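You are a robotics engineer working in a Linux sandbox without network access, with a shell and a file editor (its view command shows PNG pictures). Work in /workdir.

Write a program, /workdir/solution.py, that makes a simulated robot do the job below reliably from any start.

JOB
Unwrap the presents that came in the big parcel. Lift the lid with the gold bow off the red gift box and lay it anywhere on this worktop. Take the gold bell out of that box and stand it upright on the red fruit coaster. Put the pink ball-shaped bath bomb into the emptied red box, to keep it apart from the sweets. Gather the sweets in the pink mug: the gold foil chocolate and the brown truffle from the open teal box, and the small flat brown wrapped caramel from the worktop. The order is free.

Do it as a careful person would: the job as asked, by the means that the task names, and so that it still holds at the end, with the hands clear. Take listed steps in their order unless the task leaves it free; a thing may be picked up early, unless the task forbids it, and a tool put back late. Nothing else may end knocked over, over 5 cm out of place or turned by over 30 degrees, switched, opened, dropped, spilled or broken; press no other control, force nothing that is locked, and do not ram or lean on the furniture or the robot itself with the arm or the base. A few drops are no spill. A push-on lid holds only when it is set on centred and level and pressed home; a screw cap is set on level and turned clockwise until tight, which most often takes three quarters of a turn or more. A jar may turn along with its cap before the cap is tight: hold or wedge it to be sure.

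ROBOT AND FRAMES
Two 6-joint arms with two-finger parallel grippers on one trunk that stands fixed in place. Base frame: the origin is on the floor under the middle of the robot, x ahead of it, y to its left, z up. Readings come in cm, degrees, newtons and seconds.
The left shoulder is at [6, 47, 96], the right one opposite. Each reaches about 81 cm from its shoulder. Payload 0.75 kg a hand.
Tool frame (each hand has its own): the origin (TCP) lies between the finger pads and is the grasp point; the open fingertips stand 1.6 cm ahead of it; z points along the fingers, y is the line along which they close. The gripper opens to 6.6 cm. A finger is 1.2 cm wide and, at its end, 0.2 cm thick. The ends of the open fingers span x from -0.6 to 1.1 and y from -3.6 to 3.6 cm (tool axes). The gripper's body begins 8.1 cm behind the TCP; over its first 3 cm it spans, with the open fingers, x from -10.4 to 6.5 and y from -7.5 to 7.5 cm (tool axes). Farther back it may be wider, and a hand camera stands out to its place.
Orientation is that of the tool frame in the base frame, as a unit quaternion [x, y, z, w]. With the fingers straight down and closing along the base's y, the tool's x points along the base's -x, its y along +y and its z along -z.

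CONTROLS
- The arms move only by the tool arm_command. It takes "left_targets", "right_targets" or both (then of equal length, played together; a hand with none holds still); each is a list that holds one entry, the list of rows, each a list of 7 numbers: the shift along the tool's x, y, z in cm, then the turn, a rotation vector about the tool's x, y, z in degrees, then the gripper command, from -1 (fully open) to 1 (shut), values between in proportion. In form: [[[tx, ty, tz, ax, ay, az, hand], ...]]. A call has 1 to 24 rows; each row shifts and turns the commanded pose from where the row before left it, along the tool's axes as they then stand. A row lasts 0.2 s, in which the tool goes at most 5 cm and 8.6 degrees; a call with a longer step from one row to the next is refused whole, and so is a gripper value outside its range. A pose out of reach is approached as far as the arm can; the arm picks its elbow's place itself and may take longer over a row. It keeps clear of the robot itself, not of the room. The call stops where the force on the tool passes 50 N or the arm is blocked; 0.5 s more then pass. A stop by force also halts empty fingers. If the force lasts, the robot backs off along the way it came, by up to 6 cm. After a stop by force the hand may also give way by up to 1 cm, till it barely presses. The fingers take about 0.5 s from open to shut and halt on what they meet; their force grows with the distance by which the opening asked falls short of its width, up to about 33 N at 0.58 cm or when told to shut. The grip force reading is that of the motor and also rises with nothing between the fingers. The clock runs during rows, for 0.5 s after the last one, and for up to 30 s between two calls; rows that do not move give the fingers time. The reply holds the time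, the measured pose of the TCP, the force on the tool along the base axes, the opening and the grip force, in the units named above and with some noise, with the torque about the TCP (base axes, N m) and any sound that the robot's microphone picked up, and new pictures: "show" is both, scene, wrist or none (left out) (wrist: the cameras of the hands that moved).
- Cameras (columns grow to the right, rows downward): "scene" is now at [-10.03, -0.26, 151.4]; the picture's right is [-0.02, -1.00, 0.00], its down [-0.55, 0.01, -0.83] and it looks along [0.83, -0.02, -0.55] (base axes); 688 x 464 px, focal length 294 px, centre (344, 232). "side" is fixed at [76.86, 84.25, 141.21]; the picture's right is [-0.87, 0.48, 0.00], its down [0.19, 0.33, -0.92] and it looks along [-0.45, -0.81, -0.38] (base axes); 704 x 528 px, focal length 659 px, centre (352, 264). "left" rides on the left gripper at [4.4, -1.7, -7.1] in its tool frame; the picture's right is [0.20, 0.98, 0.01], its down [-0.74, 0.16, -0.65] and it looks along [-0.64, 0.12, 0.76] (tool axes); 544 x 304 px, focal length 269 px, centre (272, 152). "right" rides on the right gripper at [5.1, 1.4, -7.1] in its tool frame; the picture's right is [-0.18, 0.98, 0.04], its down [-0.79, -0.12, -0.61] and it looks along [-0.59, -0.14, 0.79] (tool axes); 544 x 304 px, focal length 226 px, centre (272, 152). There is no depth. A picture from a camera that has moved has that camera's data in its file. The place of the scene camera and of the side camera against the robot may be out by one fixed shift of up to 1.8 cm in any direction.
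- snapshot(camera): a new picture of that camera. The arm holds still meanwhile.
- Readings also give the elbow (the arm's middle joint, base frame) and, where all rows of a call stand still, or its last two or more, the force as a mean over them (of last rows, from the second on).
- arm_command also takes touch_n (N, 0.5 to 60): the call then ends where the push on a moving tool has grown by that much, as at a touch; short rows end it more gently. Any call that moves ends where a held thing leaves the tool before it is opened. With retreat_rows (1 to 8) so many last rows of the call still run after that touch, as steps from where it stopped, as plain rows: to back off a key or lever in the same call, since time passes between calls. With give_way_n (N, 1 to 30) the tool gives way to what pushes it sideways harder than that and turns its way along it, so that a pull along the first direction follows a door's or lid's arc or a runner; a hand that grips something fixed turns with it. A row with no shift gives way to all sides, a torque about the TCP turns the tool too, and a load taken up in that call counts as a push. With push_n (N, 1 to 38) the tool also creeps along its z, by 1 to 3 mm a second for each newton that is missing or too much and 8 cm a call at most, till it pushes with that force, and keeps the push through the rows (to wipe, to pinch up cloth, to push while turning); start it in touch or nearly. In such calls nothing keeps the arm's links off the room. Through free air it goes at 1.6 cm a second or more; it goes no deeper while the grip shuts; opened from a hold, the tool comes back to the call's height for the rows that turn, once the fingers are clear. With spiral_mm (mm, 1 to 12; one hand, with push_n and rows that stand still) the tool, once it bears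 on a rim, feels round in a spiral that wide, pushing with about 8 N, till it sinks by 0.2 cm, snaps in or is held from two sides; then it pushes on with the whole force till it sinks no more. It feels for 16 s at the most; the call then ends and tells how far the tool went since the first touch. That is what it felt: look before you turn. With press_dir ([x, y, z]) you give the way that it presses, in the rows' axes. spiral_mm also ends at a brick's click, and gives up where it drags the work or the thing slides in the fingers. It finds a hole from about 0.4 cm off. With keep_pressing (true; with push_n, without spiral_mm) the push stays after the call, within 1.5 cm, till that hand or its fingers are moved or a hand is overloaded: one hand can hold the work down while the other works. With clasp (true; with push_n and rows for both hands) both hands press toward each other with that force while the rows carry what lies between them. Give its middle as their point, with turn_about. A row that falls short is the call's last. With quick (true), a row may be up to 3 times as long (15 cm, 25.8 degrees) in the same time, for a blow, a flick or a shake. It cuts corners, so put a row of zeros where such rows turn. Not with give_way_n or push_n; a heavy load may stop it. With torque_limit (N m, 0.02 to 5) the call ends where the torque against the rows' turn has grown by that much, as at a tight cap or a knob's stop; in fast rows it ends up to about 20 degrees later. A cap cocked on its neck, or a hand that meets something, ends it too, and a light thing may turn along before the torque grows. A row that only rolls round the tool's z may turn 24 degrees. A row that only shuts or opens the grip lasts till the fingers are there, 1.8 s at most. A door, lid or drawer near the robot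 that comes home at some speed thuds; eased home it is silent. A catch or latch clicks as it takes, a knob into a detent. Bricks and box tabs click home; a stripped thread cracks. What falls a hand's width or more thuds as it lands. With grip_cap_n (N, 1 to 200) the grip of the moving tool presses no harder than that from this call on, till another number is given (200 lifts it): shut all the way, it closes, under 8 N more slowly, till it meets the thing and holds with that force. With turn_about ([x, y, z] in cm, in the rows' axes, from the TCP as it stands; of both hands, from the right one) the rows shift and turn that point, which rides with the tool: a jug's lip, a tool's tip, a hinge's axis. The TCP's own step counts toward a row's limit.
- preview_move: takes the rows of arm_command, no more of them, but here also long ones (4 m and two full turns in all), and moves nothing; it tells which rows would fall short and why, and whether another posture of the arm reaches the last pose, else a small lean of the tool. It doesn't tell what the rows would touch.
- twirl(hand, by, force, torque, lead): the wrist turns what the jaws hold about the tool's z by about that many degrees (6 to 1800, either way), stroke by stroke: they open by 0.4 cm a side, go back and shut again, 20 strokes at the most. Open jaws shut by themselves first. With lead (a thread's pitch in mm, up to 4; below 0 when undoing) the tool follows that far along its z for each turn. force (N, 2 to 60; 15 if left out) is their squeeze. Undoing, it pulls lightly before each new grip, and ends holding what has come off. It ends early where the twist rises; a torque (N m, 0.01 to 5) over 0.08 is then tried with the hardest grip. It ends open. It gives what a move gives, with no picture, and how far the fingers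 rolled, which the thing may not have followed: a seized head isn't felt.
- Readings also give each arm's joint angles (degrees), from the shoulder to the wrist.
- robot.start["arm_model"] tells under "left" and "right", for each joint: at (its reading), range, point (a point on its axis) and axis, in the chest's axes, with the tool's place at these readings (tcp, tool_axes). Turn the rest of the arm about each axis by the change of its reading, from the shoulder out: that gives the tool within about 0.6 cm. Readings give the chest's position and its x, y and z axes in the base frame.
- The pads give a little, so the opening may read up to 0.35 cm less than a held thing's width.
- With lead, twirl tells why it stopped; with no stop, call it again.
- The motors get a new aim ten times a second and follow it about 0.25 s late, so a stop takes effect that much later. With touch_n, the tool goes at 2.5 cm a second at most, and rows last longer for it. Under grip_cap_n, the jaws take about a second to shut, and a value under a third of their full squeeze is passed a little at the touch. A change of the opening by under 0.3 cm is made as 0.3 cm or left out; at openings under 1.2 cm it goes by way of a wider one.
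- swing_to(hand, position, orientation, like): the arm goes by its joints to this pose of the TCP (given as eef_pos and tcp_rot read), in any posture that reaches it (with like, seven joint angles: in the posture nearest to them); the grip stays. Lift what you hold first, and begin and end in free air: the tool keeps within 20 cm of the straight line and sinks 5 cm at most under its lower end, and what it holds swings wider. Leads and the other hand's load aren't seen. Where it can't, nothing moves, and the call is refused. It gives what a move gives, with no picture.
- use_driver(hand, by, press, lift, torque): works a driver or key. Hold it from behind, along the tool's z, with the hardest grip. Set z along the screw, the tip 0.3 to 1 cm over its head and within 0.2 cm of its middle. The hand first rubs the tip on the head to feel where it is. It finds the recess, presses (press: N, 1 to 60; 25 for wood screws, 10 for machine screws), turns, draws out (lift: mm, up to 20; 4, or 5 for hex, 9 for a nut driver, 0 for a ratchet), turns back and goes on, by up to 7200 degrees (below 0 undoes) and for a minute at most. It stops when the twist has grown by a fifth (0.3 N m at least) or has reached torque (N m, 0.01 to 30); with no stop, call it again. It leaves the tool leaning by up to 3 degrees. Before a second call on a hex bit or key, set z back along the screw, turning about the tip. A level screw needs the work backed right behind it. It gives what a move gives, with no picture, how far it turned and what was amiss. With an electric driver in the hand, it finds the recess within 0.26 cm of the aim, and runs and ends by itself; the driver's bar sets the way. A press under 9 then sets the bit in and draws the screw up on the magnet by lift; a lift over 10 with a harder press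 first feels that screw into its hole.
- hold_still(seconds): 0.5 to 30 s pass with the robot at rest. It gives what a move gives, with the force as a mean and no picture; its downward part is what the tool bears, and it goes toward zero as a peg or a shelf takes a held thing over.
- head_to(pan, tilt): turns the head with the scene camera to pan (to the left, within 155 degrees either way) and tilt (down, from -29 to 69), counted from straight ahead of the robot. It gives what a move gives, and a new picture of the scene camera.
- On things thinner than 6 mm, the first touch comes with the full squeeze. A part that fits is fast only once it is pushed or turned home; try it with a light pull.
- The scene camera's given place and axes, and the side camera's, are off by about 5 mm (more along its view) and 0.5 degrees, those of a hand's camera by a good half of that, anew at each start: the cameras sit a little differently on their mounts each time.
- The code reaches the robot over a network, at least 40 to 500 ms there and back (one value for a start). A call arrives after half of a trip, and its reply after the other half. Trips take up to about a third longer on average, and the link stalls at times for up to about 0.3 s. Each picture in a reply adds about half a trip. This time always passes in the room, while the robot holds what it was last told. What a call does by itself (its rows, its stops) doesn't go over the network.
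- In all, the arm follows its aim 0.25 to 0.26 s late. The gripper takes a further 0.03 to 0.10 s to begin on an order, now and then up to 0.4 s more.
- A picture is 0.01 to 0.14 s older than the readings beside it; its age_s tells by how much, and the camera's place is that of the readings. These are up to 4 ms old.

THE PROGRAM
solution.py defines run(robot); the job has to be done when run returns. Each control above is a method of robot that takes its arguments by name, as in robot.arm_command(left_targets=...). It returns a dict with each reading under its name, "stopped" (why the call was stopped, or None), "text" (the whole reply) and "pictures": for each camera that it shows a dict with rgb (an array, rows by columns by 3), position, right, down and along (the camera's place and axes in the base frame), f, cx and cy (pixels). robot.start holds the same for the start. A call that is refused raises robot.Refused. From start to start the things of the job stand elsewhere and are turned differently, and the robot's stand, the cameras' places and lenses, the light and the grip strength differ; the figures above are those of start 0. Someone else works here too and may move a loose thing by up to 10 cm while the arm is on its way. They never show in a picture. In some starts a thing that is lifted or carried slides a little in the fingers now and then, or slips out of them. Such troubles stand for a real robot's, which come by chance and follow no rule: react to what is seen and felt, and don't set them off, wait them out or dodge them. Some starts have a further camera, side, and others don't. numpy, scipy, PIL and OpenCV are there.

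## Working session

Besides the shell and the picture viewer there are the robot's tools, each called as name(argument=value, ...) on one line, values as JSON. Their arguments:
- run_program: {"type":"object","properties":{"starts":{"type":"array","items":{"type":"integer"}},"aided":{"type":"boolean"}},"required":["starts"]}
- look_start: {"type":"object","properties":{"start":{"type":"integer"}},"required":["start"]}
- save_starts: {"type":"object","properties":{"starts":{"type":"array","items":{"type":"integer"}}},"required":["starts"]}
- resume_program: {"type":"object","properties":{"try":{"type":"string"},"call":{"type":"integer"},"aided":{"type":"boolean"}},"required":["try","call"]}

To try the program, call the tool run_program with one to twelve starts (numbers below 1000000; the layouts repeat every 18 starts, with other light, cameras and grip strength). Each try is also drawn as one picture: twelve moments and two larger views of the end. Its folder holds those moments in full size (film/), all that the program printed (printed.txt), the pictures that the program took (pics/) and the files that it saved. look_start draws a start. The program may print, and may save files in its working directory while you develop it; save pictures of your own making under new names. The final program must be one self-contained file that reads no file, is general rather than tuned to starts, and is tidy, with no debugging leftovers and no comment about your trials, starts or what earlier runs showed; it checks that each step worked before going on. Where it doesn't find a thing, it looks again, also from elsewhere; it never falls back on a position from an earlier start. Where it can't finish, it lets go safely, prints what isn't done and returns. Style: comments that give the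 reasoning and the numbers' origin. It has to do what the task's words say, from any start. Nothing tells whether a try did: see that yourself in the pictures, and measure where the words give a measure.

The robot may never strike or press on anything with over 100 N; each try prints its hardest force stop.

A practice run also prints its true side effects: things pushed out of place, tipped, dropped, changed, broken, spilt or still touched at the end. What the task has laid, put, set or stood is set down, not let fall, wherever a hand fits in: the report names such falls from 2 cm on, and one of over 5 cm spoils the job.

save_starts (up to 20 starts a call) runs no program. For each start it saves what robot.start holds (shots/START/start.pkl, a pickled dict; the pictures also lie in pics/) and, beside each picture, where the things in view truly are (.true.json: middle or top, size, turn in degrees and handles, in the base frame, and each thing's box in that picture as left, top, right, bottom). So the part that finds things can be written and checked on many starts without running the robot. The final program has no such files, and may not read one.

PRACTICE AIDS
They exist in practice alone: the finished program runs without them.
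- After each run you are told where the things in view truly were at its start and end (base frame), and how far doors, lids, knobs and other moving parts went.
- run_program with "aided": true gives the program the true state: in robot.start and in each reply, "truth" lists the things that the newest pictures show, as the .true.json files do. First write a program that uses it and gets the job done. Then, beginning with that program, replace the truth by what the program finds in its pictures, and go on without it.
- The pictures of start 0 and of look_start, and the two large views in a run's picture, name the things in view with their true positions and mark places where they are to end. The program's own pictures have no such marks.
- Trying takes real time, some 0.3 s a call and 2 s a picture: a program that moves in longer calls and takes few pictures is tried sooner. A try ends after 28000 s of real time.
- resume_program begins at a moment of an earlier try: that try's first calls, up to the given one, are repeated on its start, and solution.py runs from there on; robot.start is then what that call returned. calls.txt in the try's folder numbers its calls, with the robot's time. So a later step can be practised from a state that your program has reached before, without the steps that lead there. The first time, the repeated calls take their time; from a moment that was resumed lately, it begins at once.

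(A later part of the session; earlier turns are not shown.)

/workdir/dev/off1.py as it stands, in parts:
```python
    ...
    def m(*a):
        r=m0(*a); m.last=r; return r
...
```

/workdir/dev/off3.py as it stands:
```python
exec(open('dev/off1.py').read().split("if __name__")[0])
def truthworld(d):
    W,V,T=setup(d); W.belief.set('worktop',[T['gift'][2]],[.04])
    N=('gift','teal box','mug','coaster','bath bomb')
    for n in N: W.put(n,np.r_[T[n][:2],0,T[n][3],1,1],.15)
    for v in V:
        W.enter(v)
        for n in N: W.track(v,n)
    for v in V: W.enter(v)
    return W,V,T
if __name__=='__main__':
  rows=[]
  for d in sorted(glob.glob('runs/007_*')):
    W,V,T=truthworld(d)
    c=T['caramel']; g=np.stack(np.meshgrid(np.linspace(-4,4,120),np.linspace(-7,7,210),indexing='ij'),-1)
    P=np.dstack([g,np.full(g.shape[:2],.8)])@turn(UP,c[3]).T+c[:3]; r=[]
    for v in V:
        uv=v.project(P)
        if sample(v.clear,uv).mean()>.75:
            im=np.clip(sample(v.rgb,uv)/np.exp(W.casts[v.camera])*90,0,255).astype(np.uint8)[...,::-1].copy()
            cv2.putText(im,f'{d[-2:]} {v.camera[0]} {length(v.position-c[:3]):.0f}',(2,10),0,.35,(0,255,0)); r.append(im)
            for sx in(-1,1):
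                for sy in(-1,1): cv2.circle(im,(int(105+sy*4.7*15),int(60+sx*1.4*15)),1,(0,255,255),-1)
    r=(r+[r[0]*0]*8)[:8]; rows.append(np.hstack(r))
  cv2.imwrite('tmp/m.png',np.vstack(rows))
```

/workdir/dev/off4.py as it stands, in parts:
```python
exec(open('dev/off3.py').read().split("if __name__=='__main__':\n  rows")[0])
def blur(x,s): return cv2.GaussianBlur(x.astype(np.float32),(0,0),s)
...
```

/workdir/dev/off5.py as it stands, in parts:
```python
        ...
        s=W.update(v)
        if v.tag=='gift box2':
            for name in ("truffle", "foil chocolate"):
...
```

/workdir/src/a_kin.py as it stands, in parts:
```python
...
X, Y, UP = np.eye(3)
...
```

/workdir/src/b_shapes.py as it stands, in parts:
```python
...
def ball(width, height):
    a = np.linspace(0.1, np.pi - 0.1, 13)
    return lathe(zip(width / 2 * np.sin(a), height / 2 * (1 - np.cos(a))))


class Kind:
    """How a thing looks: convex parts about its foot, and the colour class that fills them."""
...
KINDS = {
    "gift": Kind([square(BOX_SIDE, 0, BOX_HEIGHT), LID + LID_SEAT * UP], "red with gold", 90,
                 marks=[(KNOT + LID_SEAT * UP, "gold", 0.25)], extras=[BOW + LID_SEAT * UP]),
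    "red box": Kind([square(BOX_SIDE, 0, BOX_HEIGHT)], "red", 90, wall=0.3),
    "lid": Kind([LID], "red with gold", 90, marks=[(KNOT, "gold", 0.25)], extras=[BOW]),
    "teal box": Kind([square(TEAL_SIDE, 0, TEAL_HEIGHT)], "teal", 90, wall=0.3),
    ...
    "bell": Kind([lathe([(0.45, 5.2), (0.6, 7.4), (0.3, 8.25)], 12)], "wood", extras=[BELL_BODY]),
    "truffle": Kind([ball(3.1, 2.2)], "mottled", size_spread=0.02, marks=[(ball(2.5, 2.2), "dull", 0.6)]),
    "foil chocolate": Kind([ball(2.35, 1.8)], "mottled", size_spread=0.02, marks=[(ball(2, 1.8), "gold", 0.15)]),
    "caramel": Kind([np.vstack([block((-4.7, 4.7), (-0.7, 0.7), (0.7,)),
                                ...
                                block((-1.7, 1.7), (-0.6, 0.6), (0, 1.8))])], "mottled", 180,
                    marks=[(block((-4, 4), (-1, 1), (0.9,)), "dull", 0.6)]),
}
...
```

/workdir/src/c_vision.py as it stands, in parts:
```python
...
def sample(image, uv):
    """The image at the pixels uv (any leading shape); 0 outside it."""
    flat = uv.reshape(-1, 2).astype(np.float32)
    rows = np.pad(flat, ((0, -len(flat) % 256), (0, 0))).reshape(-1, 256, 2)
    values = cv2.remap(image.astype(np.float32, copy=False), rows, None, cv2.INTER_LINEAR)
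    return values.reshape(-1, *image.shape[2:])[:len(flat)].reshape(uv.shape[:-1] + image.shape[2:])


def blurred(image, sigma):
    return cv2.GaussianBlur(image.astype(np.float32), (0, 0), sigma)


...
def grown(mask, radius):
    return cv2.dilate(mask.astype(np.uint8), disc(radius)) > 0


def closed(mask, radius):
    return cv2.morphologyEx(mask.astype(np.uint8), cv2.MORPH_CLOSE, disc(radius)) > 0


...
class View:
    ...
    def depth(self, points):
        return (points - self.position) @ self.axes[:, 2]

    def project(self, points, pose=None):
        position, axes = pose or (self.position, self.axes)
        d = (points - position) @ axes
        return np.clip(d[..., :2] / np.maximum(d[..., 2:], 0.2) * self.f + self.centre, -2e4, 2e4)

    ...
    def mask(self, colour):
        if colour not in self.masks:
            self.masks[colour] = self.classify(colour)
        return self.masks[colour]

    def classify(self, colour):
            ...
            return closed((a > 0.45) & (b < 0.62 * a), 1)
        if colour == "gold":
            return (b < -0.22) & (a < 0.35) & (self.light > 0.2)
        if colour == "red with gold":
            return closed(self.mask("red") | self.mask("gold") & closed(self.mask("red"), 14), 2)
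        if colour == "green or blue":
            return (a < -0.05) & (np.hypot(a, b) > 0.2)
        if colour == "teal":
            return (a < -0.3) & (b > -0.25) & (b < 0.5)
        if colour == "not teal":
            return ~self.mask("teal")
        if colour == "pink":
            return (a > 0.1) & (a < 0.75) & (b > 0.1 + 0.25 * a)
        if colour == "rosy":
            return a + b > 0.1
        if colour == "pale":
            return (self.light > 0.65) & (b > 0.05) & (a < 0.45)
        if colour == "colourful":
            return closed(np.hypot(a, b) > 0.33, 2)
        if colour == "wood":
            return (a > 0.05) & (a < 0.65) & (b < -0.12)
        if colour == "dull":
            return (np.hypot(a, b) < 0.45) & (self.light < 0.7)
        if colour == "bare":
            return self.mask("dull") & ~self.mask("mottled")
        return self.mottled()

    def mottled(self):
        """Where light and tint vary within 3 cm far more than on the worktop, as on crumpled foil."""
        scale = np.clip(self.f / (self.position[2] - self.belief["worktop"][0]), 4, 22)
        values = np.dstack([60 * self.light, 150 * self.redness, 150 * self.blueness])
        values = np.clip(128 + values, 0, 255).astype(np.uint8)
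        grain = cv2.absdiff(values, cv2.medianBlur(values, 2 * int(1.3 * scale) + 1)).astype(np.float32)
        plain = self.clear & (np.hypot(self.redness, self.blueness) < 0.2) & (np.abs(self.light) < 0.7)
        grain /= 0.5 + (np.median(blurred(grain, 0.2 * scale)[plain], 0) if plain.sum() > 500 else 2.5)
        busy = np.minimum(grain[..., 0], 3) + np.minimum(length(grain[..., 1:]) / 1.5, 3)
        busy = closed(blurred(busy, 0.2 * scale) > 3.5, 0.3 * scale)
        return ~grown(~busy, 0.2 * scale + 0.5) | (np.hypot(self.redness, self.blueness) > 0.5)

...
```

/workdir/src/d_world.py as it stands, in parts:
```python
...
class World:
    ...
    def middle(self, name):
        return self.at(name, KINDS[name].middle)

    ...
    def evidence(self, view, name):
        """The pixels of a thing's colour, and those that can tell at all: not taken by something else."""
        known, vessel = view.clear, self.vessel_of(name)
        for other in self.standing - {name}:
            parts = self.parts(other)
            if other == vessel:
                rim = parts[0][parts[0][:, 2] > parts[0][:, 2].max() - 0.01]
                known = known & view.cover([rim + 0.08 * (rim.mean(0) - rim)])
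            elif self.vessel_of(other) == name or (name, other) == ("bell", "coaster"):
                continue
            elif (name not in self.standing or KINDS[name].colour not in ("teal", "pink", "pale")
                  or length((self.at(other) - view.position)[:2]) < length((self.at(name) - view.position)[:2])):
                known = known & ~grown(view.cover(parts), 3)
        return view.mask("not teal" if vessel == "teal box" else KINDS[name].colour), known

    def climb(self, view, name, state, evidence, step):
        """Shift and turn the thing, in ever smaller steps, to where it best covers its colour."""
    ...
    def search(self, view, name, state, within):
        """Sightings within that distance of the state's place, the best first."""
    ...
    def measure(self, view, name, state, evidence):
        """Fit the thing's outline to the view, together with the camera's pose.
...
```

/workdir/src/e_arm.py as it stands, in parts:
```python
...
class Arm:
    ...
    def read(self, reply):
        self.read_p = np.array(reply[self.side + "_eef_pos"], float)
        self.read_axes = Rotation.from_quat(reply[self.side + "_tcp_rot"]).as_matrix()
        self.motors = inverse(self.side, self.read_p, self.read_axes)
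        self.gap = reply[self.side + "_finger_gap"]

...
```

View /workdir/tmp/m.png

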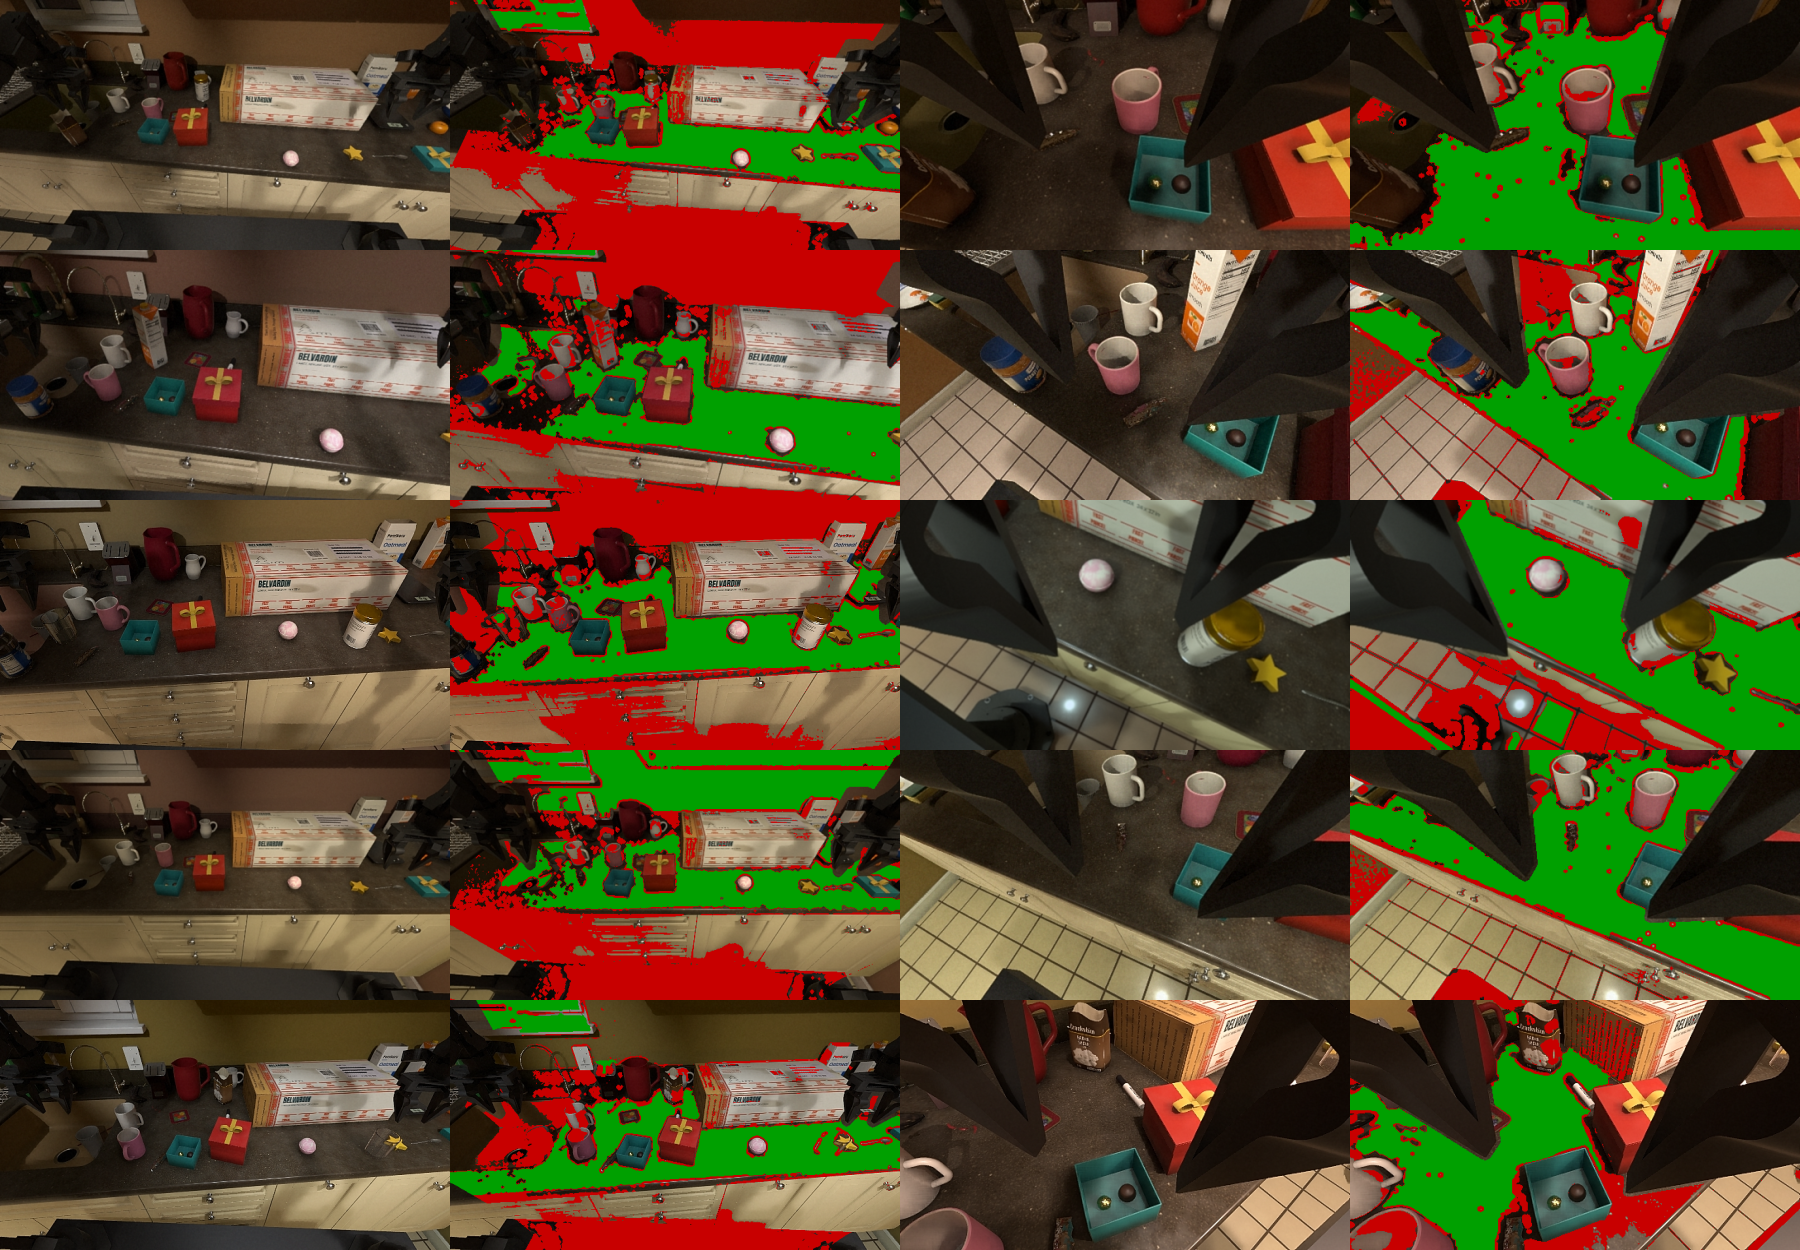

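View /workdir/tmp/m2.png

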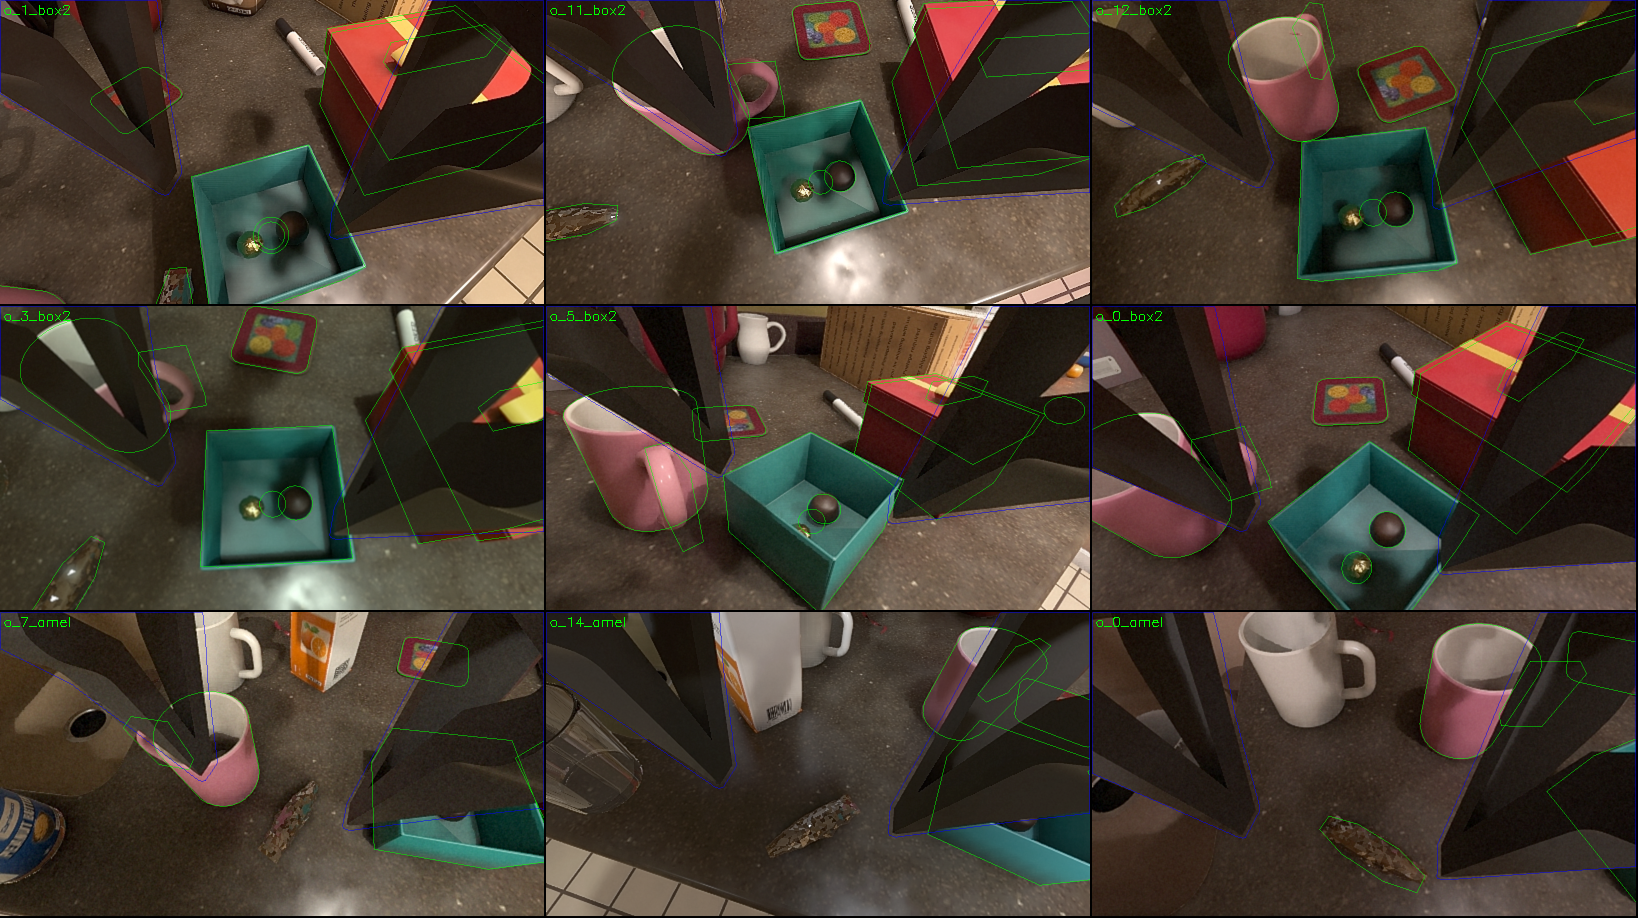

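```bash
cd /workdir && cat > dev/off6.py <<'E'
exec(open('dev/off3.py').read().split("if __name__=='__main__':\n  rows")[0])
cols=[]
for d in sorted(glob.glob('runs/007_*')):
    W,V,T=truthworld(d); vs=[v for v in V if v.tag=='gift box2']
    if not vs: continue
    v=vs[0]; u=v.project(W.at('teal box')+UP).astype(int); sl=np.s_[max(u[1]-48,0):max(u[1]-48,0)+96,u[0]-48:u[0]+48]
    def cm(x,lo,hi): return cv2.applyColorMap(np.clip((x[sl]-lo)/(hi-lo)*255,0,255).astype(np.uint8),cv2.COLORMAP_JET)
    im=np.clip(v.rgb[sl]/np.exp(W.casts['left'])*90,0,255).astype(np.uint8)[...,::-1]
    cols.append(np.vstack([cv2.resize(x[::-1,::-1],None,fx=2,fy=2) for x in(im,cm(v.redness,-1,.6),cm(v.blueness,-1,.6))]))
bar=cv2.applyColorMap(np.tile(np.linspace(0,255,1728).astype(np.uint8),(20,1)),cv2.COLORMAP_JET)
for x in np.arange(-1,.6,.1): cv2.putText(bar,f'{x:.1f}',(int((x+1)/1.6*1728),14),0,.45,(0,0,0))
cv2.imwrite('tmp/m.png',np.vstack([np.hstack(cols),bar]))
E
python dev/off6.py
```

```text
(no output)
```

View /workdir/tmp/m.png

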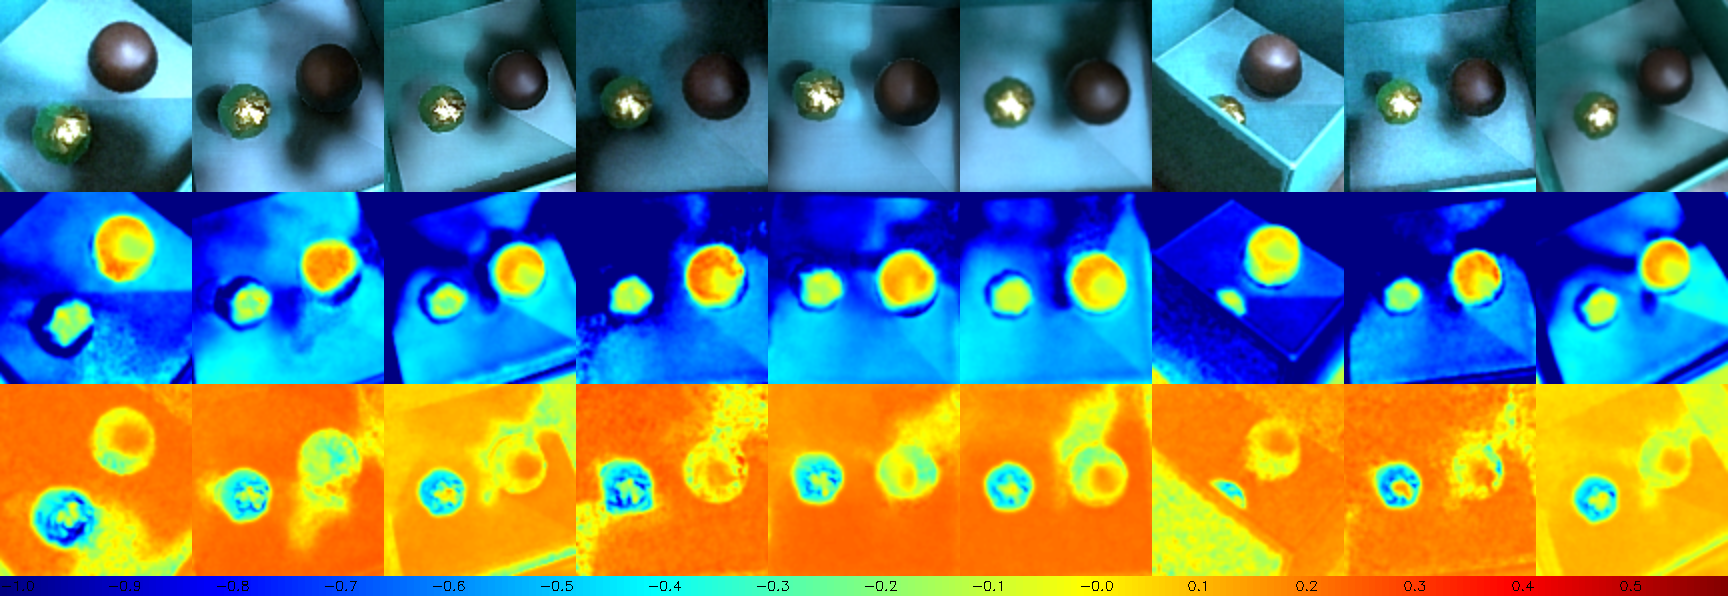

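```bash
cd /workdir && python - <<'E'
p='src/c_vision.py'; s=open(p).read()
s=s.replace('''            return (a < -0.3) & (b > -0.25) & (b < 0.5)
        if colour == "not teal":
            return ~self.mask("teal")
''','''            return ndimage.binary_fill_holes((a < -0.28) & (b > -0.35) & (b < 0.5))
        if colour == "foil":
            # It mirrors the teal box as green, but never shows blue.
            behind = np.median(b[self.mask("teal")]) if self.mask("teal").any() else 0.1
            return ndimage.binary_fill_holes(closed(b < min(-0.15, behind - 0.24), 3))
        if colour in ("cocoa", "cocoa on teal"):
            least = 0.1 if colour == "cocoa" else -0.27
            return ndimage.binary_fill_holes(closed(blurred(a, 1) > least, 2))
''')
s=s.replace('''            return self.mask("dull") & ~self.mask("mottled")
        return self.mottled()
''','''            return self.bare()
        return self.mottled()

    def bare(self):
        """Even patches that are largely of the worktop's colour, which takes in its shadows and glare."""
        light = blurred(self.light, 1)
        tint = np.hypot(blurred(self.redness, 2), blurred(self.blueness, 2))
        edges = np.hypot(*np.gradient(light)) > 0.07
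        patches = ndimage.label(~grown(self.mask("mottled") | edges, 1) & self.clear & (tint < 0.4))[0].ravel()
        sizes = np.bincount(patches)
        typical = np.bincount(patches, ((tint < 0.17) & (np.abs(light + 0.1) < 0.55)).ravel())
        good = (typical > 0.25 * sizes) & (sizes > 150)
        return closed((good[patches] & (patches > 0)).reshape(self.shape), 2)
''')
s=s.replace('''        grain = cv2.absdiff(values, cv2.medianBlur(values, 2 * int(1.3 * scale) + 1)).astype(np.float32)
''','''        level = cv2.medianBlur(values, 2 * int(1.3 * scale) + 1)
        # The camera's own grain counts for more in the dark.
        grain = cv2.absdiff(values, level) * np.exp(0.5 * np.clip((level[..., :1] - 128.0) / 60, -2, 0.7))
''')
s=s.replace("(np.hypot(a, b) < 0.45) & (self.light < 0.7)","(np.hypot(a, b) < 0.65) & (self.light < 0.75)")
open(p,'w').write(s)
p='src/b_shapes.py'; s=open(p).read()
s=s.replace('"mottled", size_spread=0.02, marks=[(ball(2.5, 2.2), "dull", 0.6)]','"cocoa", size_spread=0.02, marks=[(ball(2.5, 2.2), "dull", 0.6)]').replace('Kind([ball(2.35, 1.8)], "mottled", size_spread=0.02, marks=[(ball(2, 1.8), "gold", 0.15)])','Kind([ball(2.35, 1.8)], "foil", size_spread=0.02)').replace('(0.9,)), "dull", 0.6)','(0.9,)), "dull", 0.8)')
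open(p,'w').write(s)
p='src/d_world.py'; s=open(p).read()
s=s.replace('view.mask("not teal" if vessel == "teal box" else KINDS[name].colour), known','view.mask("cocoa on teal" if (name, vessel) == ("truffle", "teal box") else KINDS[name].colour), known')
open(p,'w').write(s)
E
python dev/off5.py 10
```

```text
_start0 7.6 bath[ 0.39 -0.09] cara[-0.34  0.31] coas[ 0.14 -0.08] foil[-0.1   0.04] gift[ 0.17 -0.16] mug[-0.23 -0.13] teal[0. 0.] truf[-0.04  0.1 ] yaw [0, 2, -3]
NO truffle
NO foil chocolate
_start1 8.0 bath[-0.38 -0.35] cara[0.1  0.21] coas[ 0.14 -0.27] foil[-0.11 -1.97] gift[-0.11 -0.13] mug[-0.13 -0.19] teal[0. 0.] truf[0.29 2.03] yaw [0, -7, -1]
start10 6.8 bath[0.38 0.08] cara[0.23 0.26] gift[0.09 0.06] mug[-0.27  0.11] teal[0. 0.] yaw [0, 155, 2]
NO truffle
start11 8.3 bath[ 0.36 -0.11] cara[-0.36  0.03] coas[0.04 0.18] foil[-0.21 -0.1 ] gift[ 0.15 -0.02] mug[-0.19 -0.06] teal[0. 0.] truf[-0.19  1.99] yaw [0, 4, -2]
NO truffle
start12 8.1 bath[ 0.24 -0.04] cara[-0.32 -0.11] coas[0.01 0.05] foil[-0.   -0.07] gift[ 0.08 -0.03] mug[-0.06 -0.13] teal[0. 0.] truf[0.06 2.  ] yaw [0, -3, -4]
no caramel
NO truffle
NO foil chocolate
start14 8.0 bath[-0.35  0.06] cara[ 26.88 -37.69] coas[-0.08 -0.05] foil[-0.28 -1.95] gift[-0.07  0.02] mug[-0.04 -0.25] teal[0. 0.] truf[0.32 1.95] yaw [0, -2, 29]
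NO truffle
NO foil chocolate
_start3 7.3 bath[-0.09 -0.21] cara[-0.25 -0.16] coas[0.1  0.05] foil[ 0.09 -2.02] gift[-0.04  0.02] mug[-0.22 -0.12] teal[0. 0.] truf[-0.21  1.98] yaw [0, 12, 0]
NO foil chocolate
_start5 7.3 bath[-0.69  0.16] cara[0.1  0.18] coas[ 0.15 -0.11] foil[ 0.53 -1.85] gift[-0.18 -0.12] mug[-0.09 -0.07] teal[0. 0.] truf[-0.14  0.2 ] yaw [0, 3, -3]
no caramel
NO truffle
_start7 7.1 bath[-0.12  0.03] coas[ 0.28 -0.12] foil[-0.01 -0.08] gift[ 0.03 -0.09] mug[-0.09  0.  ] teal[0. 0.] truf[0.28 2.  ] yaw [0, -1]
no caramel
NO truffle
NO foil chocolate
_start8 7.6 bath[ 0.65 -0.22] cara[  40.6  -124.79] coas[0.17 0.2 ] foil[ 0.72 -1.9 ] gift[0.2  0.06] mug[-0.23  0.02] teal[0. 0.] truf[-0.58  1.9 ] yaw [0, -1, 56]
```

View /workdir/tmp/m.png

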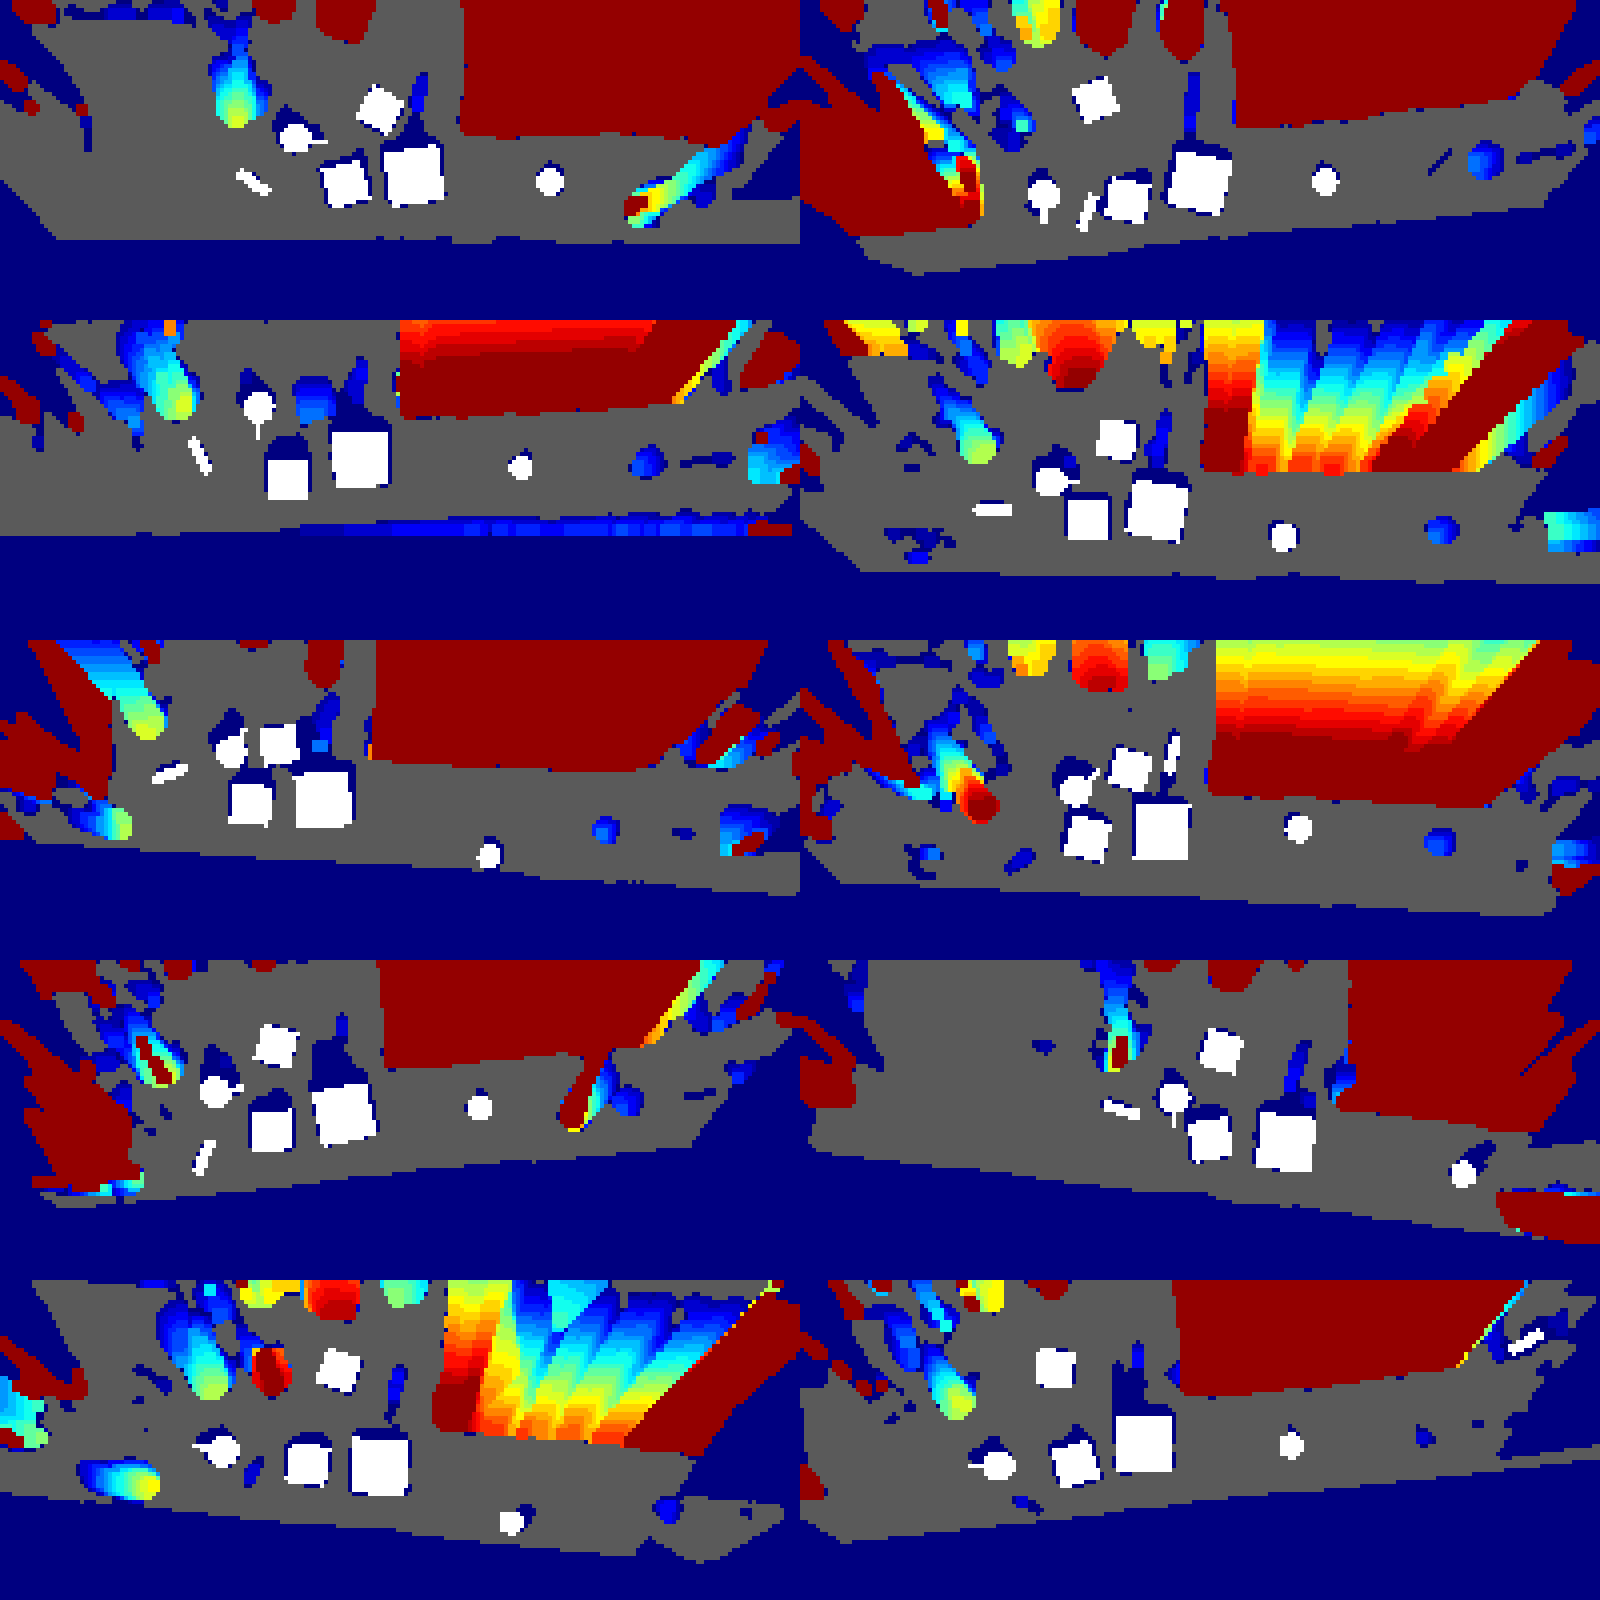

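```bash
cd /workdir && cat > dev/off6.py <<'E'
exec(open('dev/off3.py').read().split("if __name__=='__main__':\n  rows")[0])
rows=[]
def crop(W,v,n,size=150):
    ev=W.evidence(v,n); S=W.climb(v,n,W.belief[n],ev,.4); u=v.project(W.middle(n)); r=v.f/v.depth(W.middle(n))*(KINDS[n].high[0]+2)
    g=u+r*np.stack(np.meshgrid(*[np.linspace(1,-1,size)]*2),-1)
    im=np.clip(sample(v.rgb,g)/np.exp(W.casts[v.camera])*90,0,255).astype(np.uint8)[...,::-1].copy()
    for m,c in zip(ev,((0,255,0),(255,0,0))): cv2.drawContours(im,cv2.findContours((sample(m,g)>.5).astype(np.uint8),1,1)[0],-1,c,1)
    f=W.search(v,n,W.belief[n],5); m=W.measure(v,n,S.state,ev)
    cv2.putText(im,f'{S.score:.2f} {S.fill:.2f} {f[0].score if f else -9:.2f} {m[0] if m else -1:.0f}',(2,10),0,.38,(0,255,255)); return im,S
if __name__=='__main__':
  for d in sorted(glob.glob('runs/007_*')):
    W,V,T=truthworld(d); r=[]
    W.put('caramel',np.r_[T['caramel'][:2],0,T['caramel'][3]+76,1,1],1)
    for n in('truffle','foil chocolate'):
        if n in T:
            W.put(n,np.r_[T[n][:2],.4,0,1,1],1)
            r+=[crop(W,v,n)[0] for v in V if v.tag=='gift box2']
    r+=[im for im,S in [crop(W,v,'caramel') for v in V] if S.seen>.5]
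    rows.append(np.hstack((r+[r[0]*0]*9)[:9]))
  cv2.imwrite('tmp/m.png',np.vstack(rows))
E
python dev/off6.py
```

```text
Traceback (most recent call last):
  File "/workdir/dev/off6.py", line 18, in <module>
    r+=[im for im,S in [crop(W,v,'caramel') for v in V] if S.seen>.5]
                        ~~~~^^^^^^^^^^^^^^^
  File "/workdir/dev/off6.py", line 8, in crop
    f=W.search(v,n,W.belief[n],5); m=W.measure(v,n,S.state,ev)
                                     ~~~~~~~~~^^^^^^^^^^^^^^^^
  File "/workdir/src/d_world.py", line 225, in measure
    offsets = view.mask_edges(mask, uv, normals, reach or 2 + 0.4 * pixels_per_cm)
  File "/workdir/src/c_vision.py", line 262, in mask_edges
    inside = sample(mask, uv[:, None] + t[:, None] * normals[:, None]) > 0.5
             ~~~~~~^^^^^^^^^^^^^^^^^^^^^^^^^^^^^^^^^^^^^^^^^^^^^^^^^^^
  File "/workdir/src/c_vision.py", line 55, in sample
    values = cv2.remap(image.astype(np.float32, copy=False), rows, None, cv2.INTER_LINEAR)
cv2.error: OpenCV(4.12.0) /io/opencv/modules/imgproc/src/imgwarp.cpp:1703: error: (-215:Assertion failed) !_map1.empty() in function 'remap'
```

View /workdir/tmp/m.png

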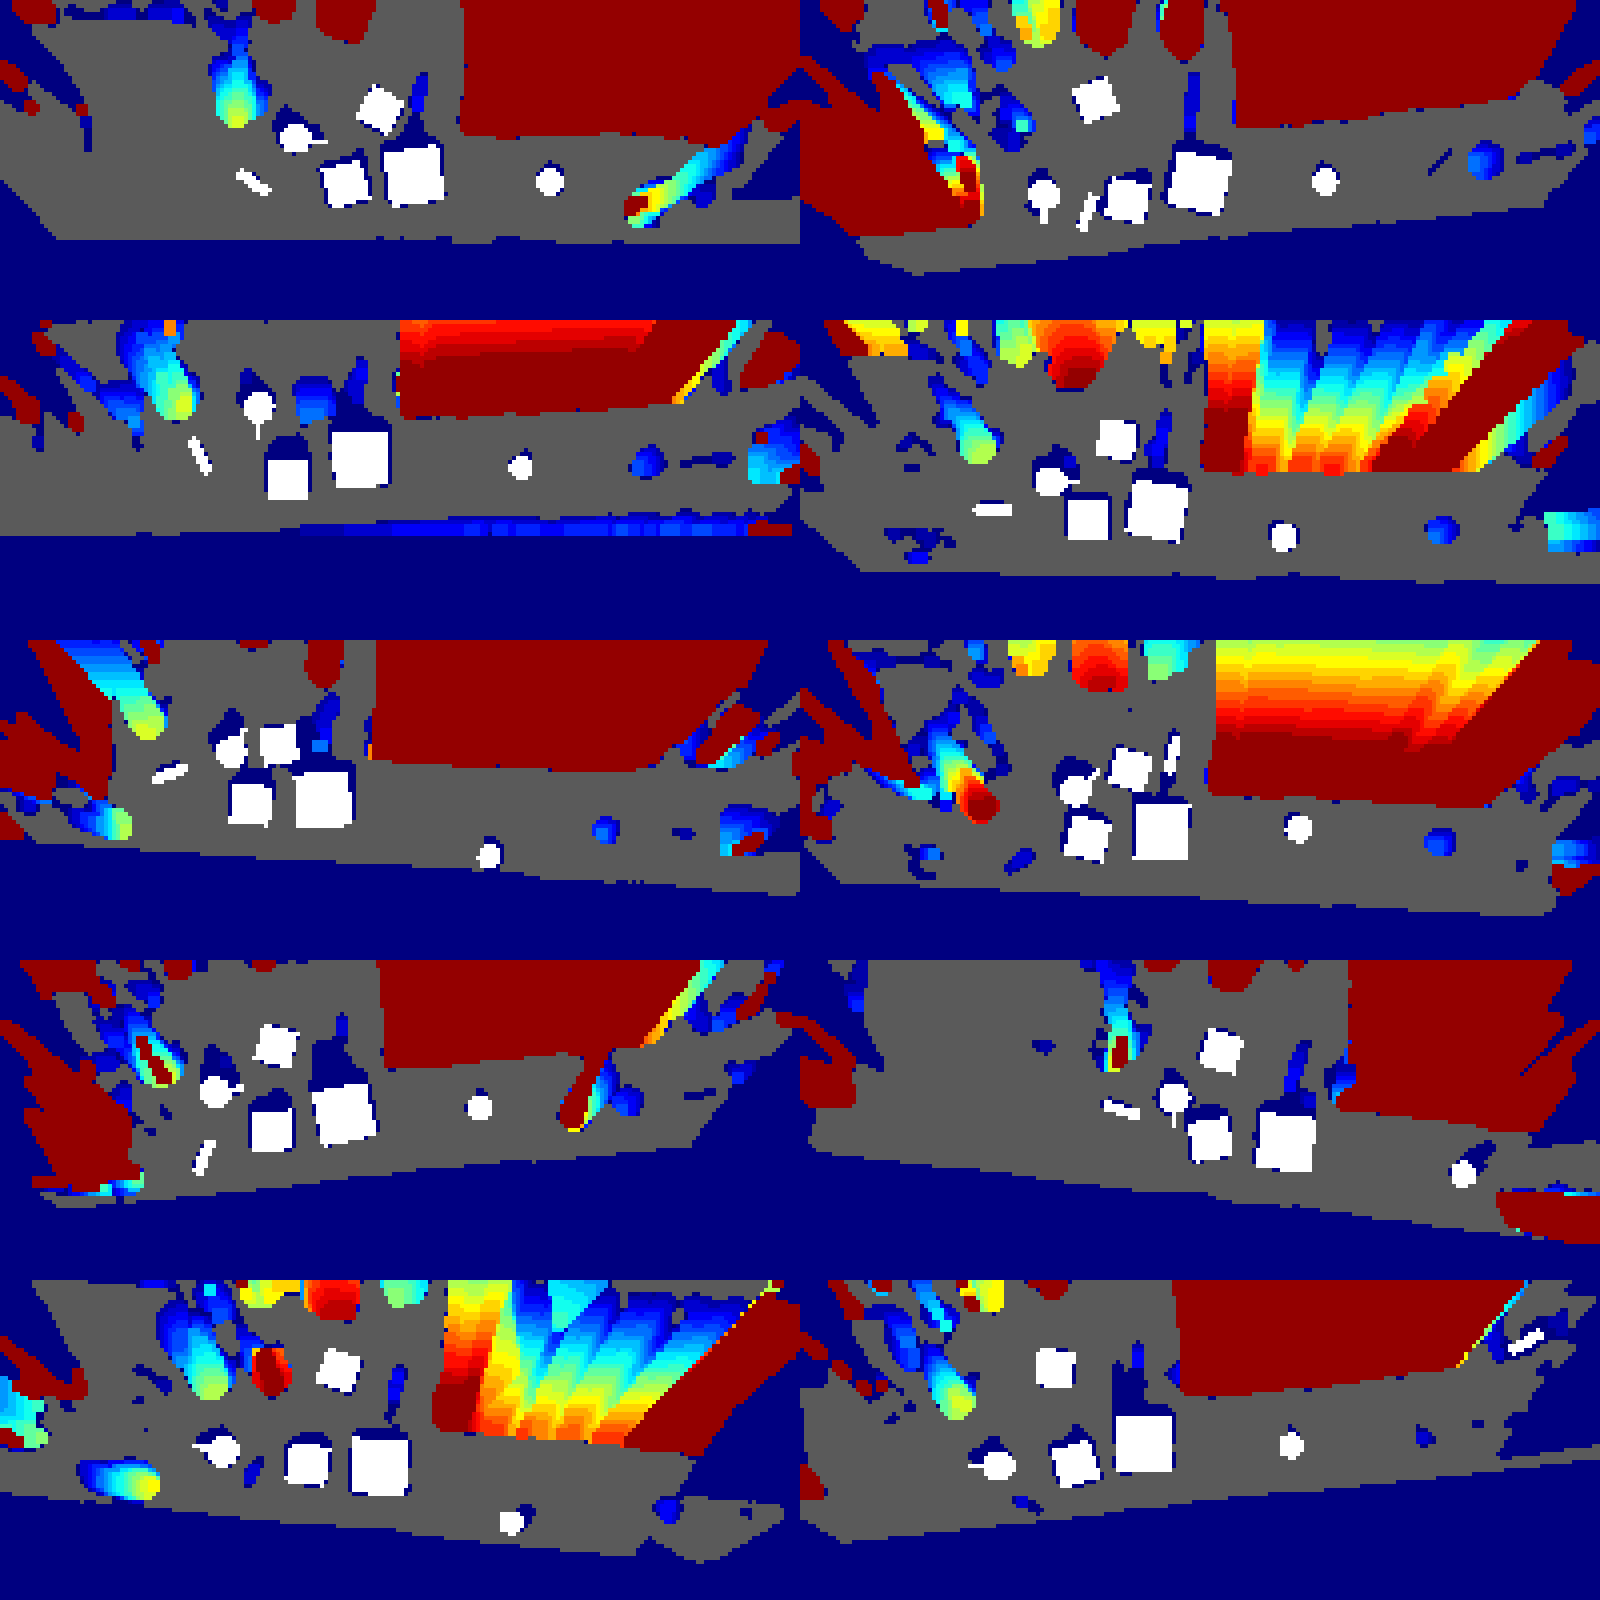

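```bash
cd /workdir && rm tmp/m.png; sed -i 's/m=W.measure(v,n,S.state,ev)$/m=S.seen>.3 and W.measure(v,n,S.state,ev)/; s/\*9)\[:9\]/*7)[:7]/; s/size=150/size=130/' dev/off6.py && sed -i 's/((0, -len(flat) % 256), (0, 0))/((0, 256 - len(flat) % 256), (0, 0))/' src/c_vision.py && python dev/off6.py
```

```text
(no output)
```

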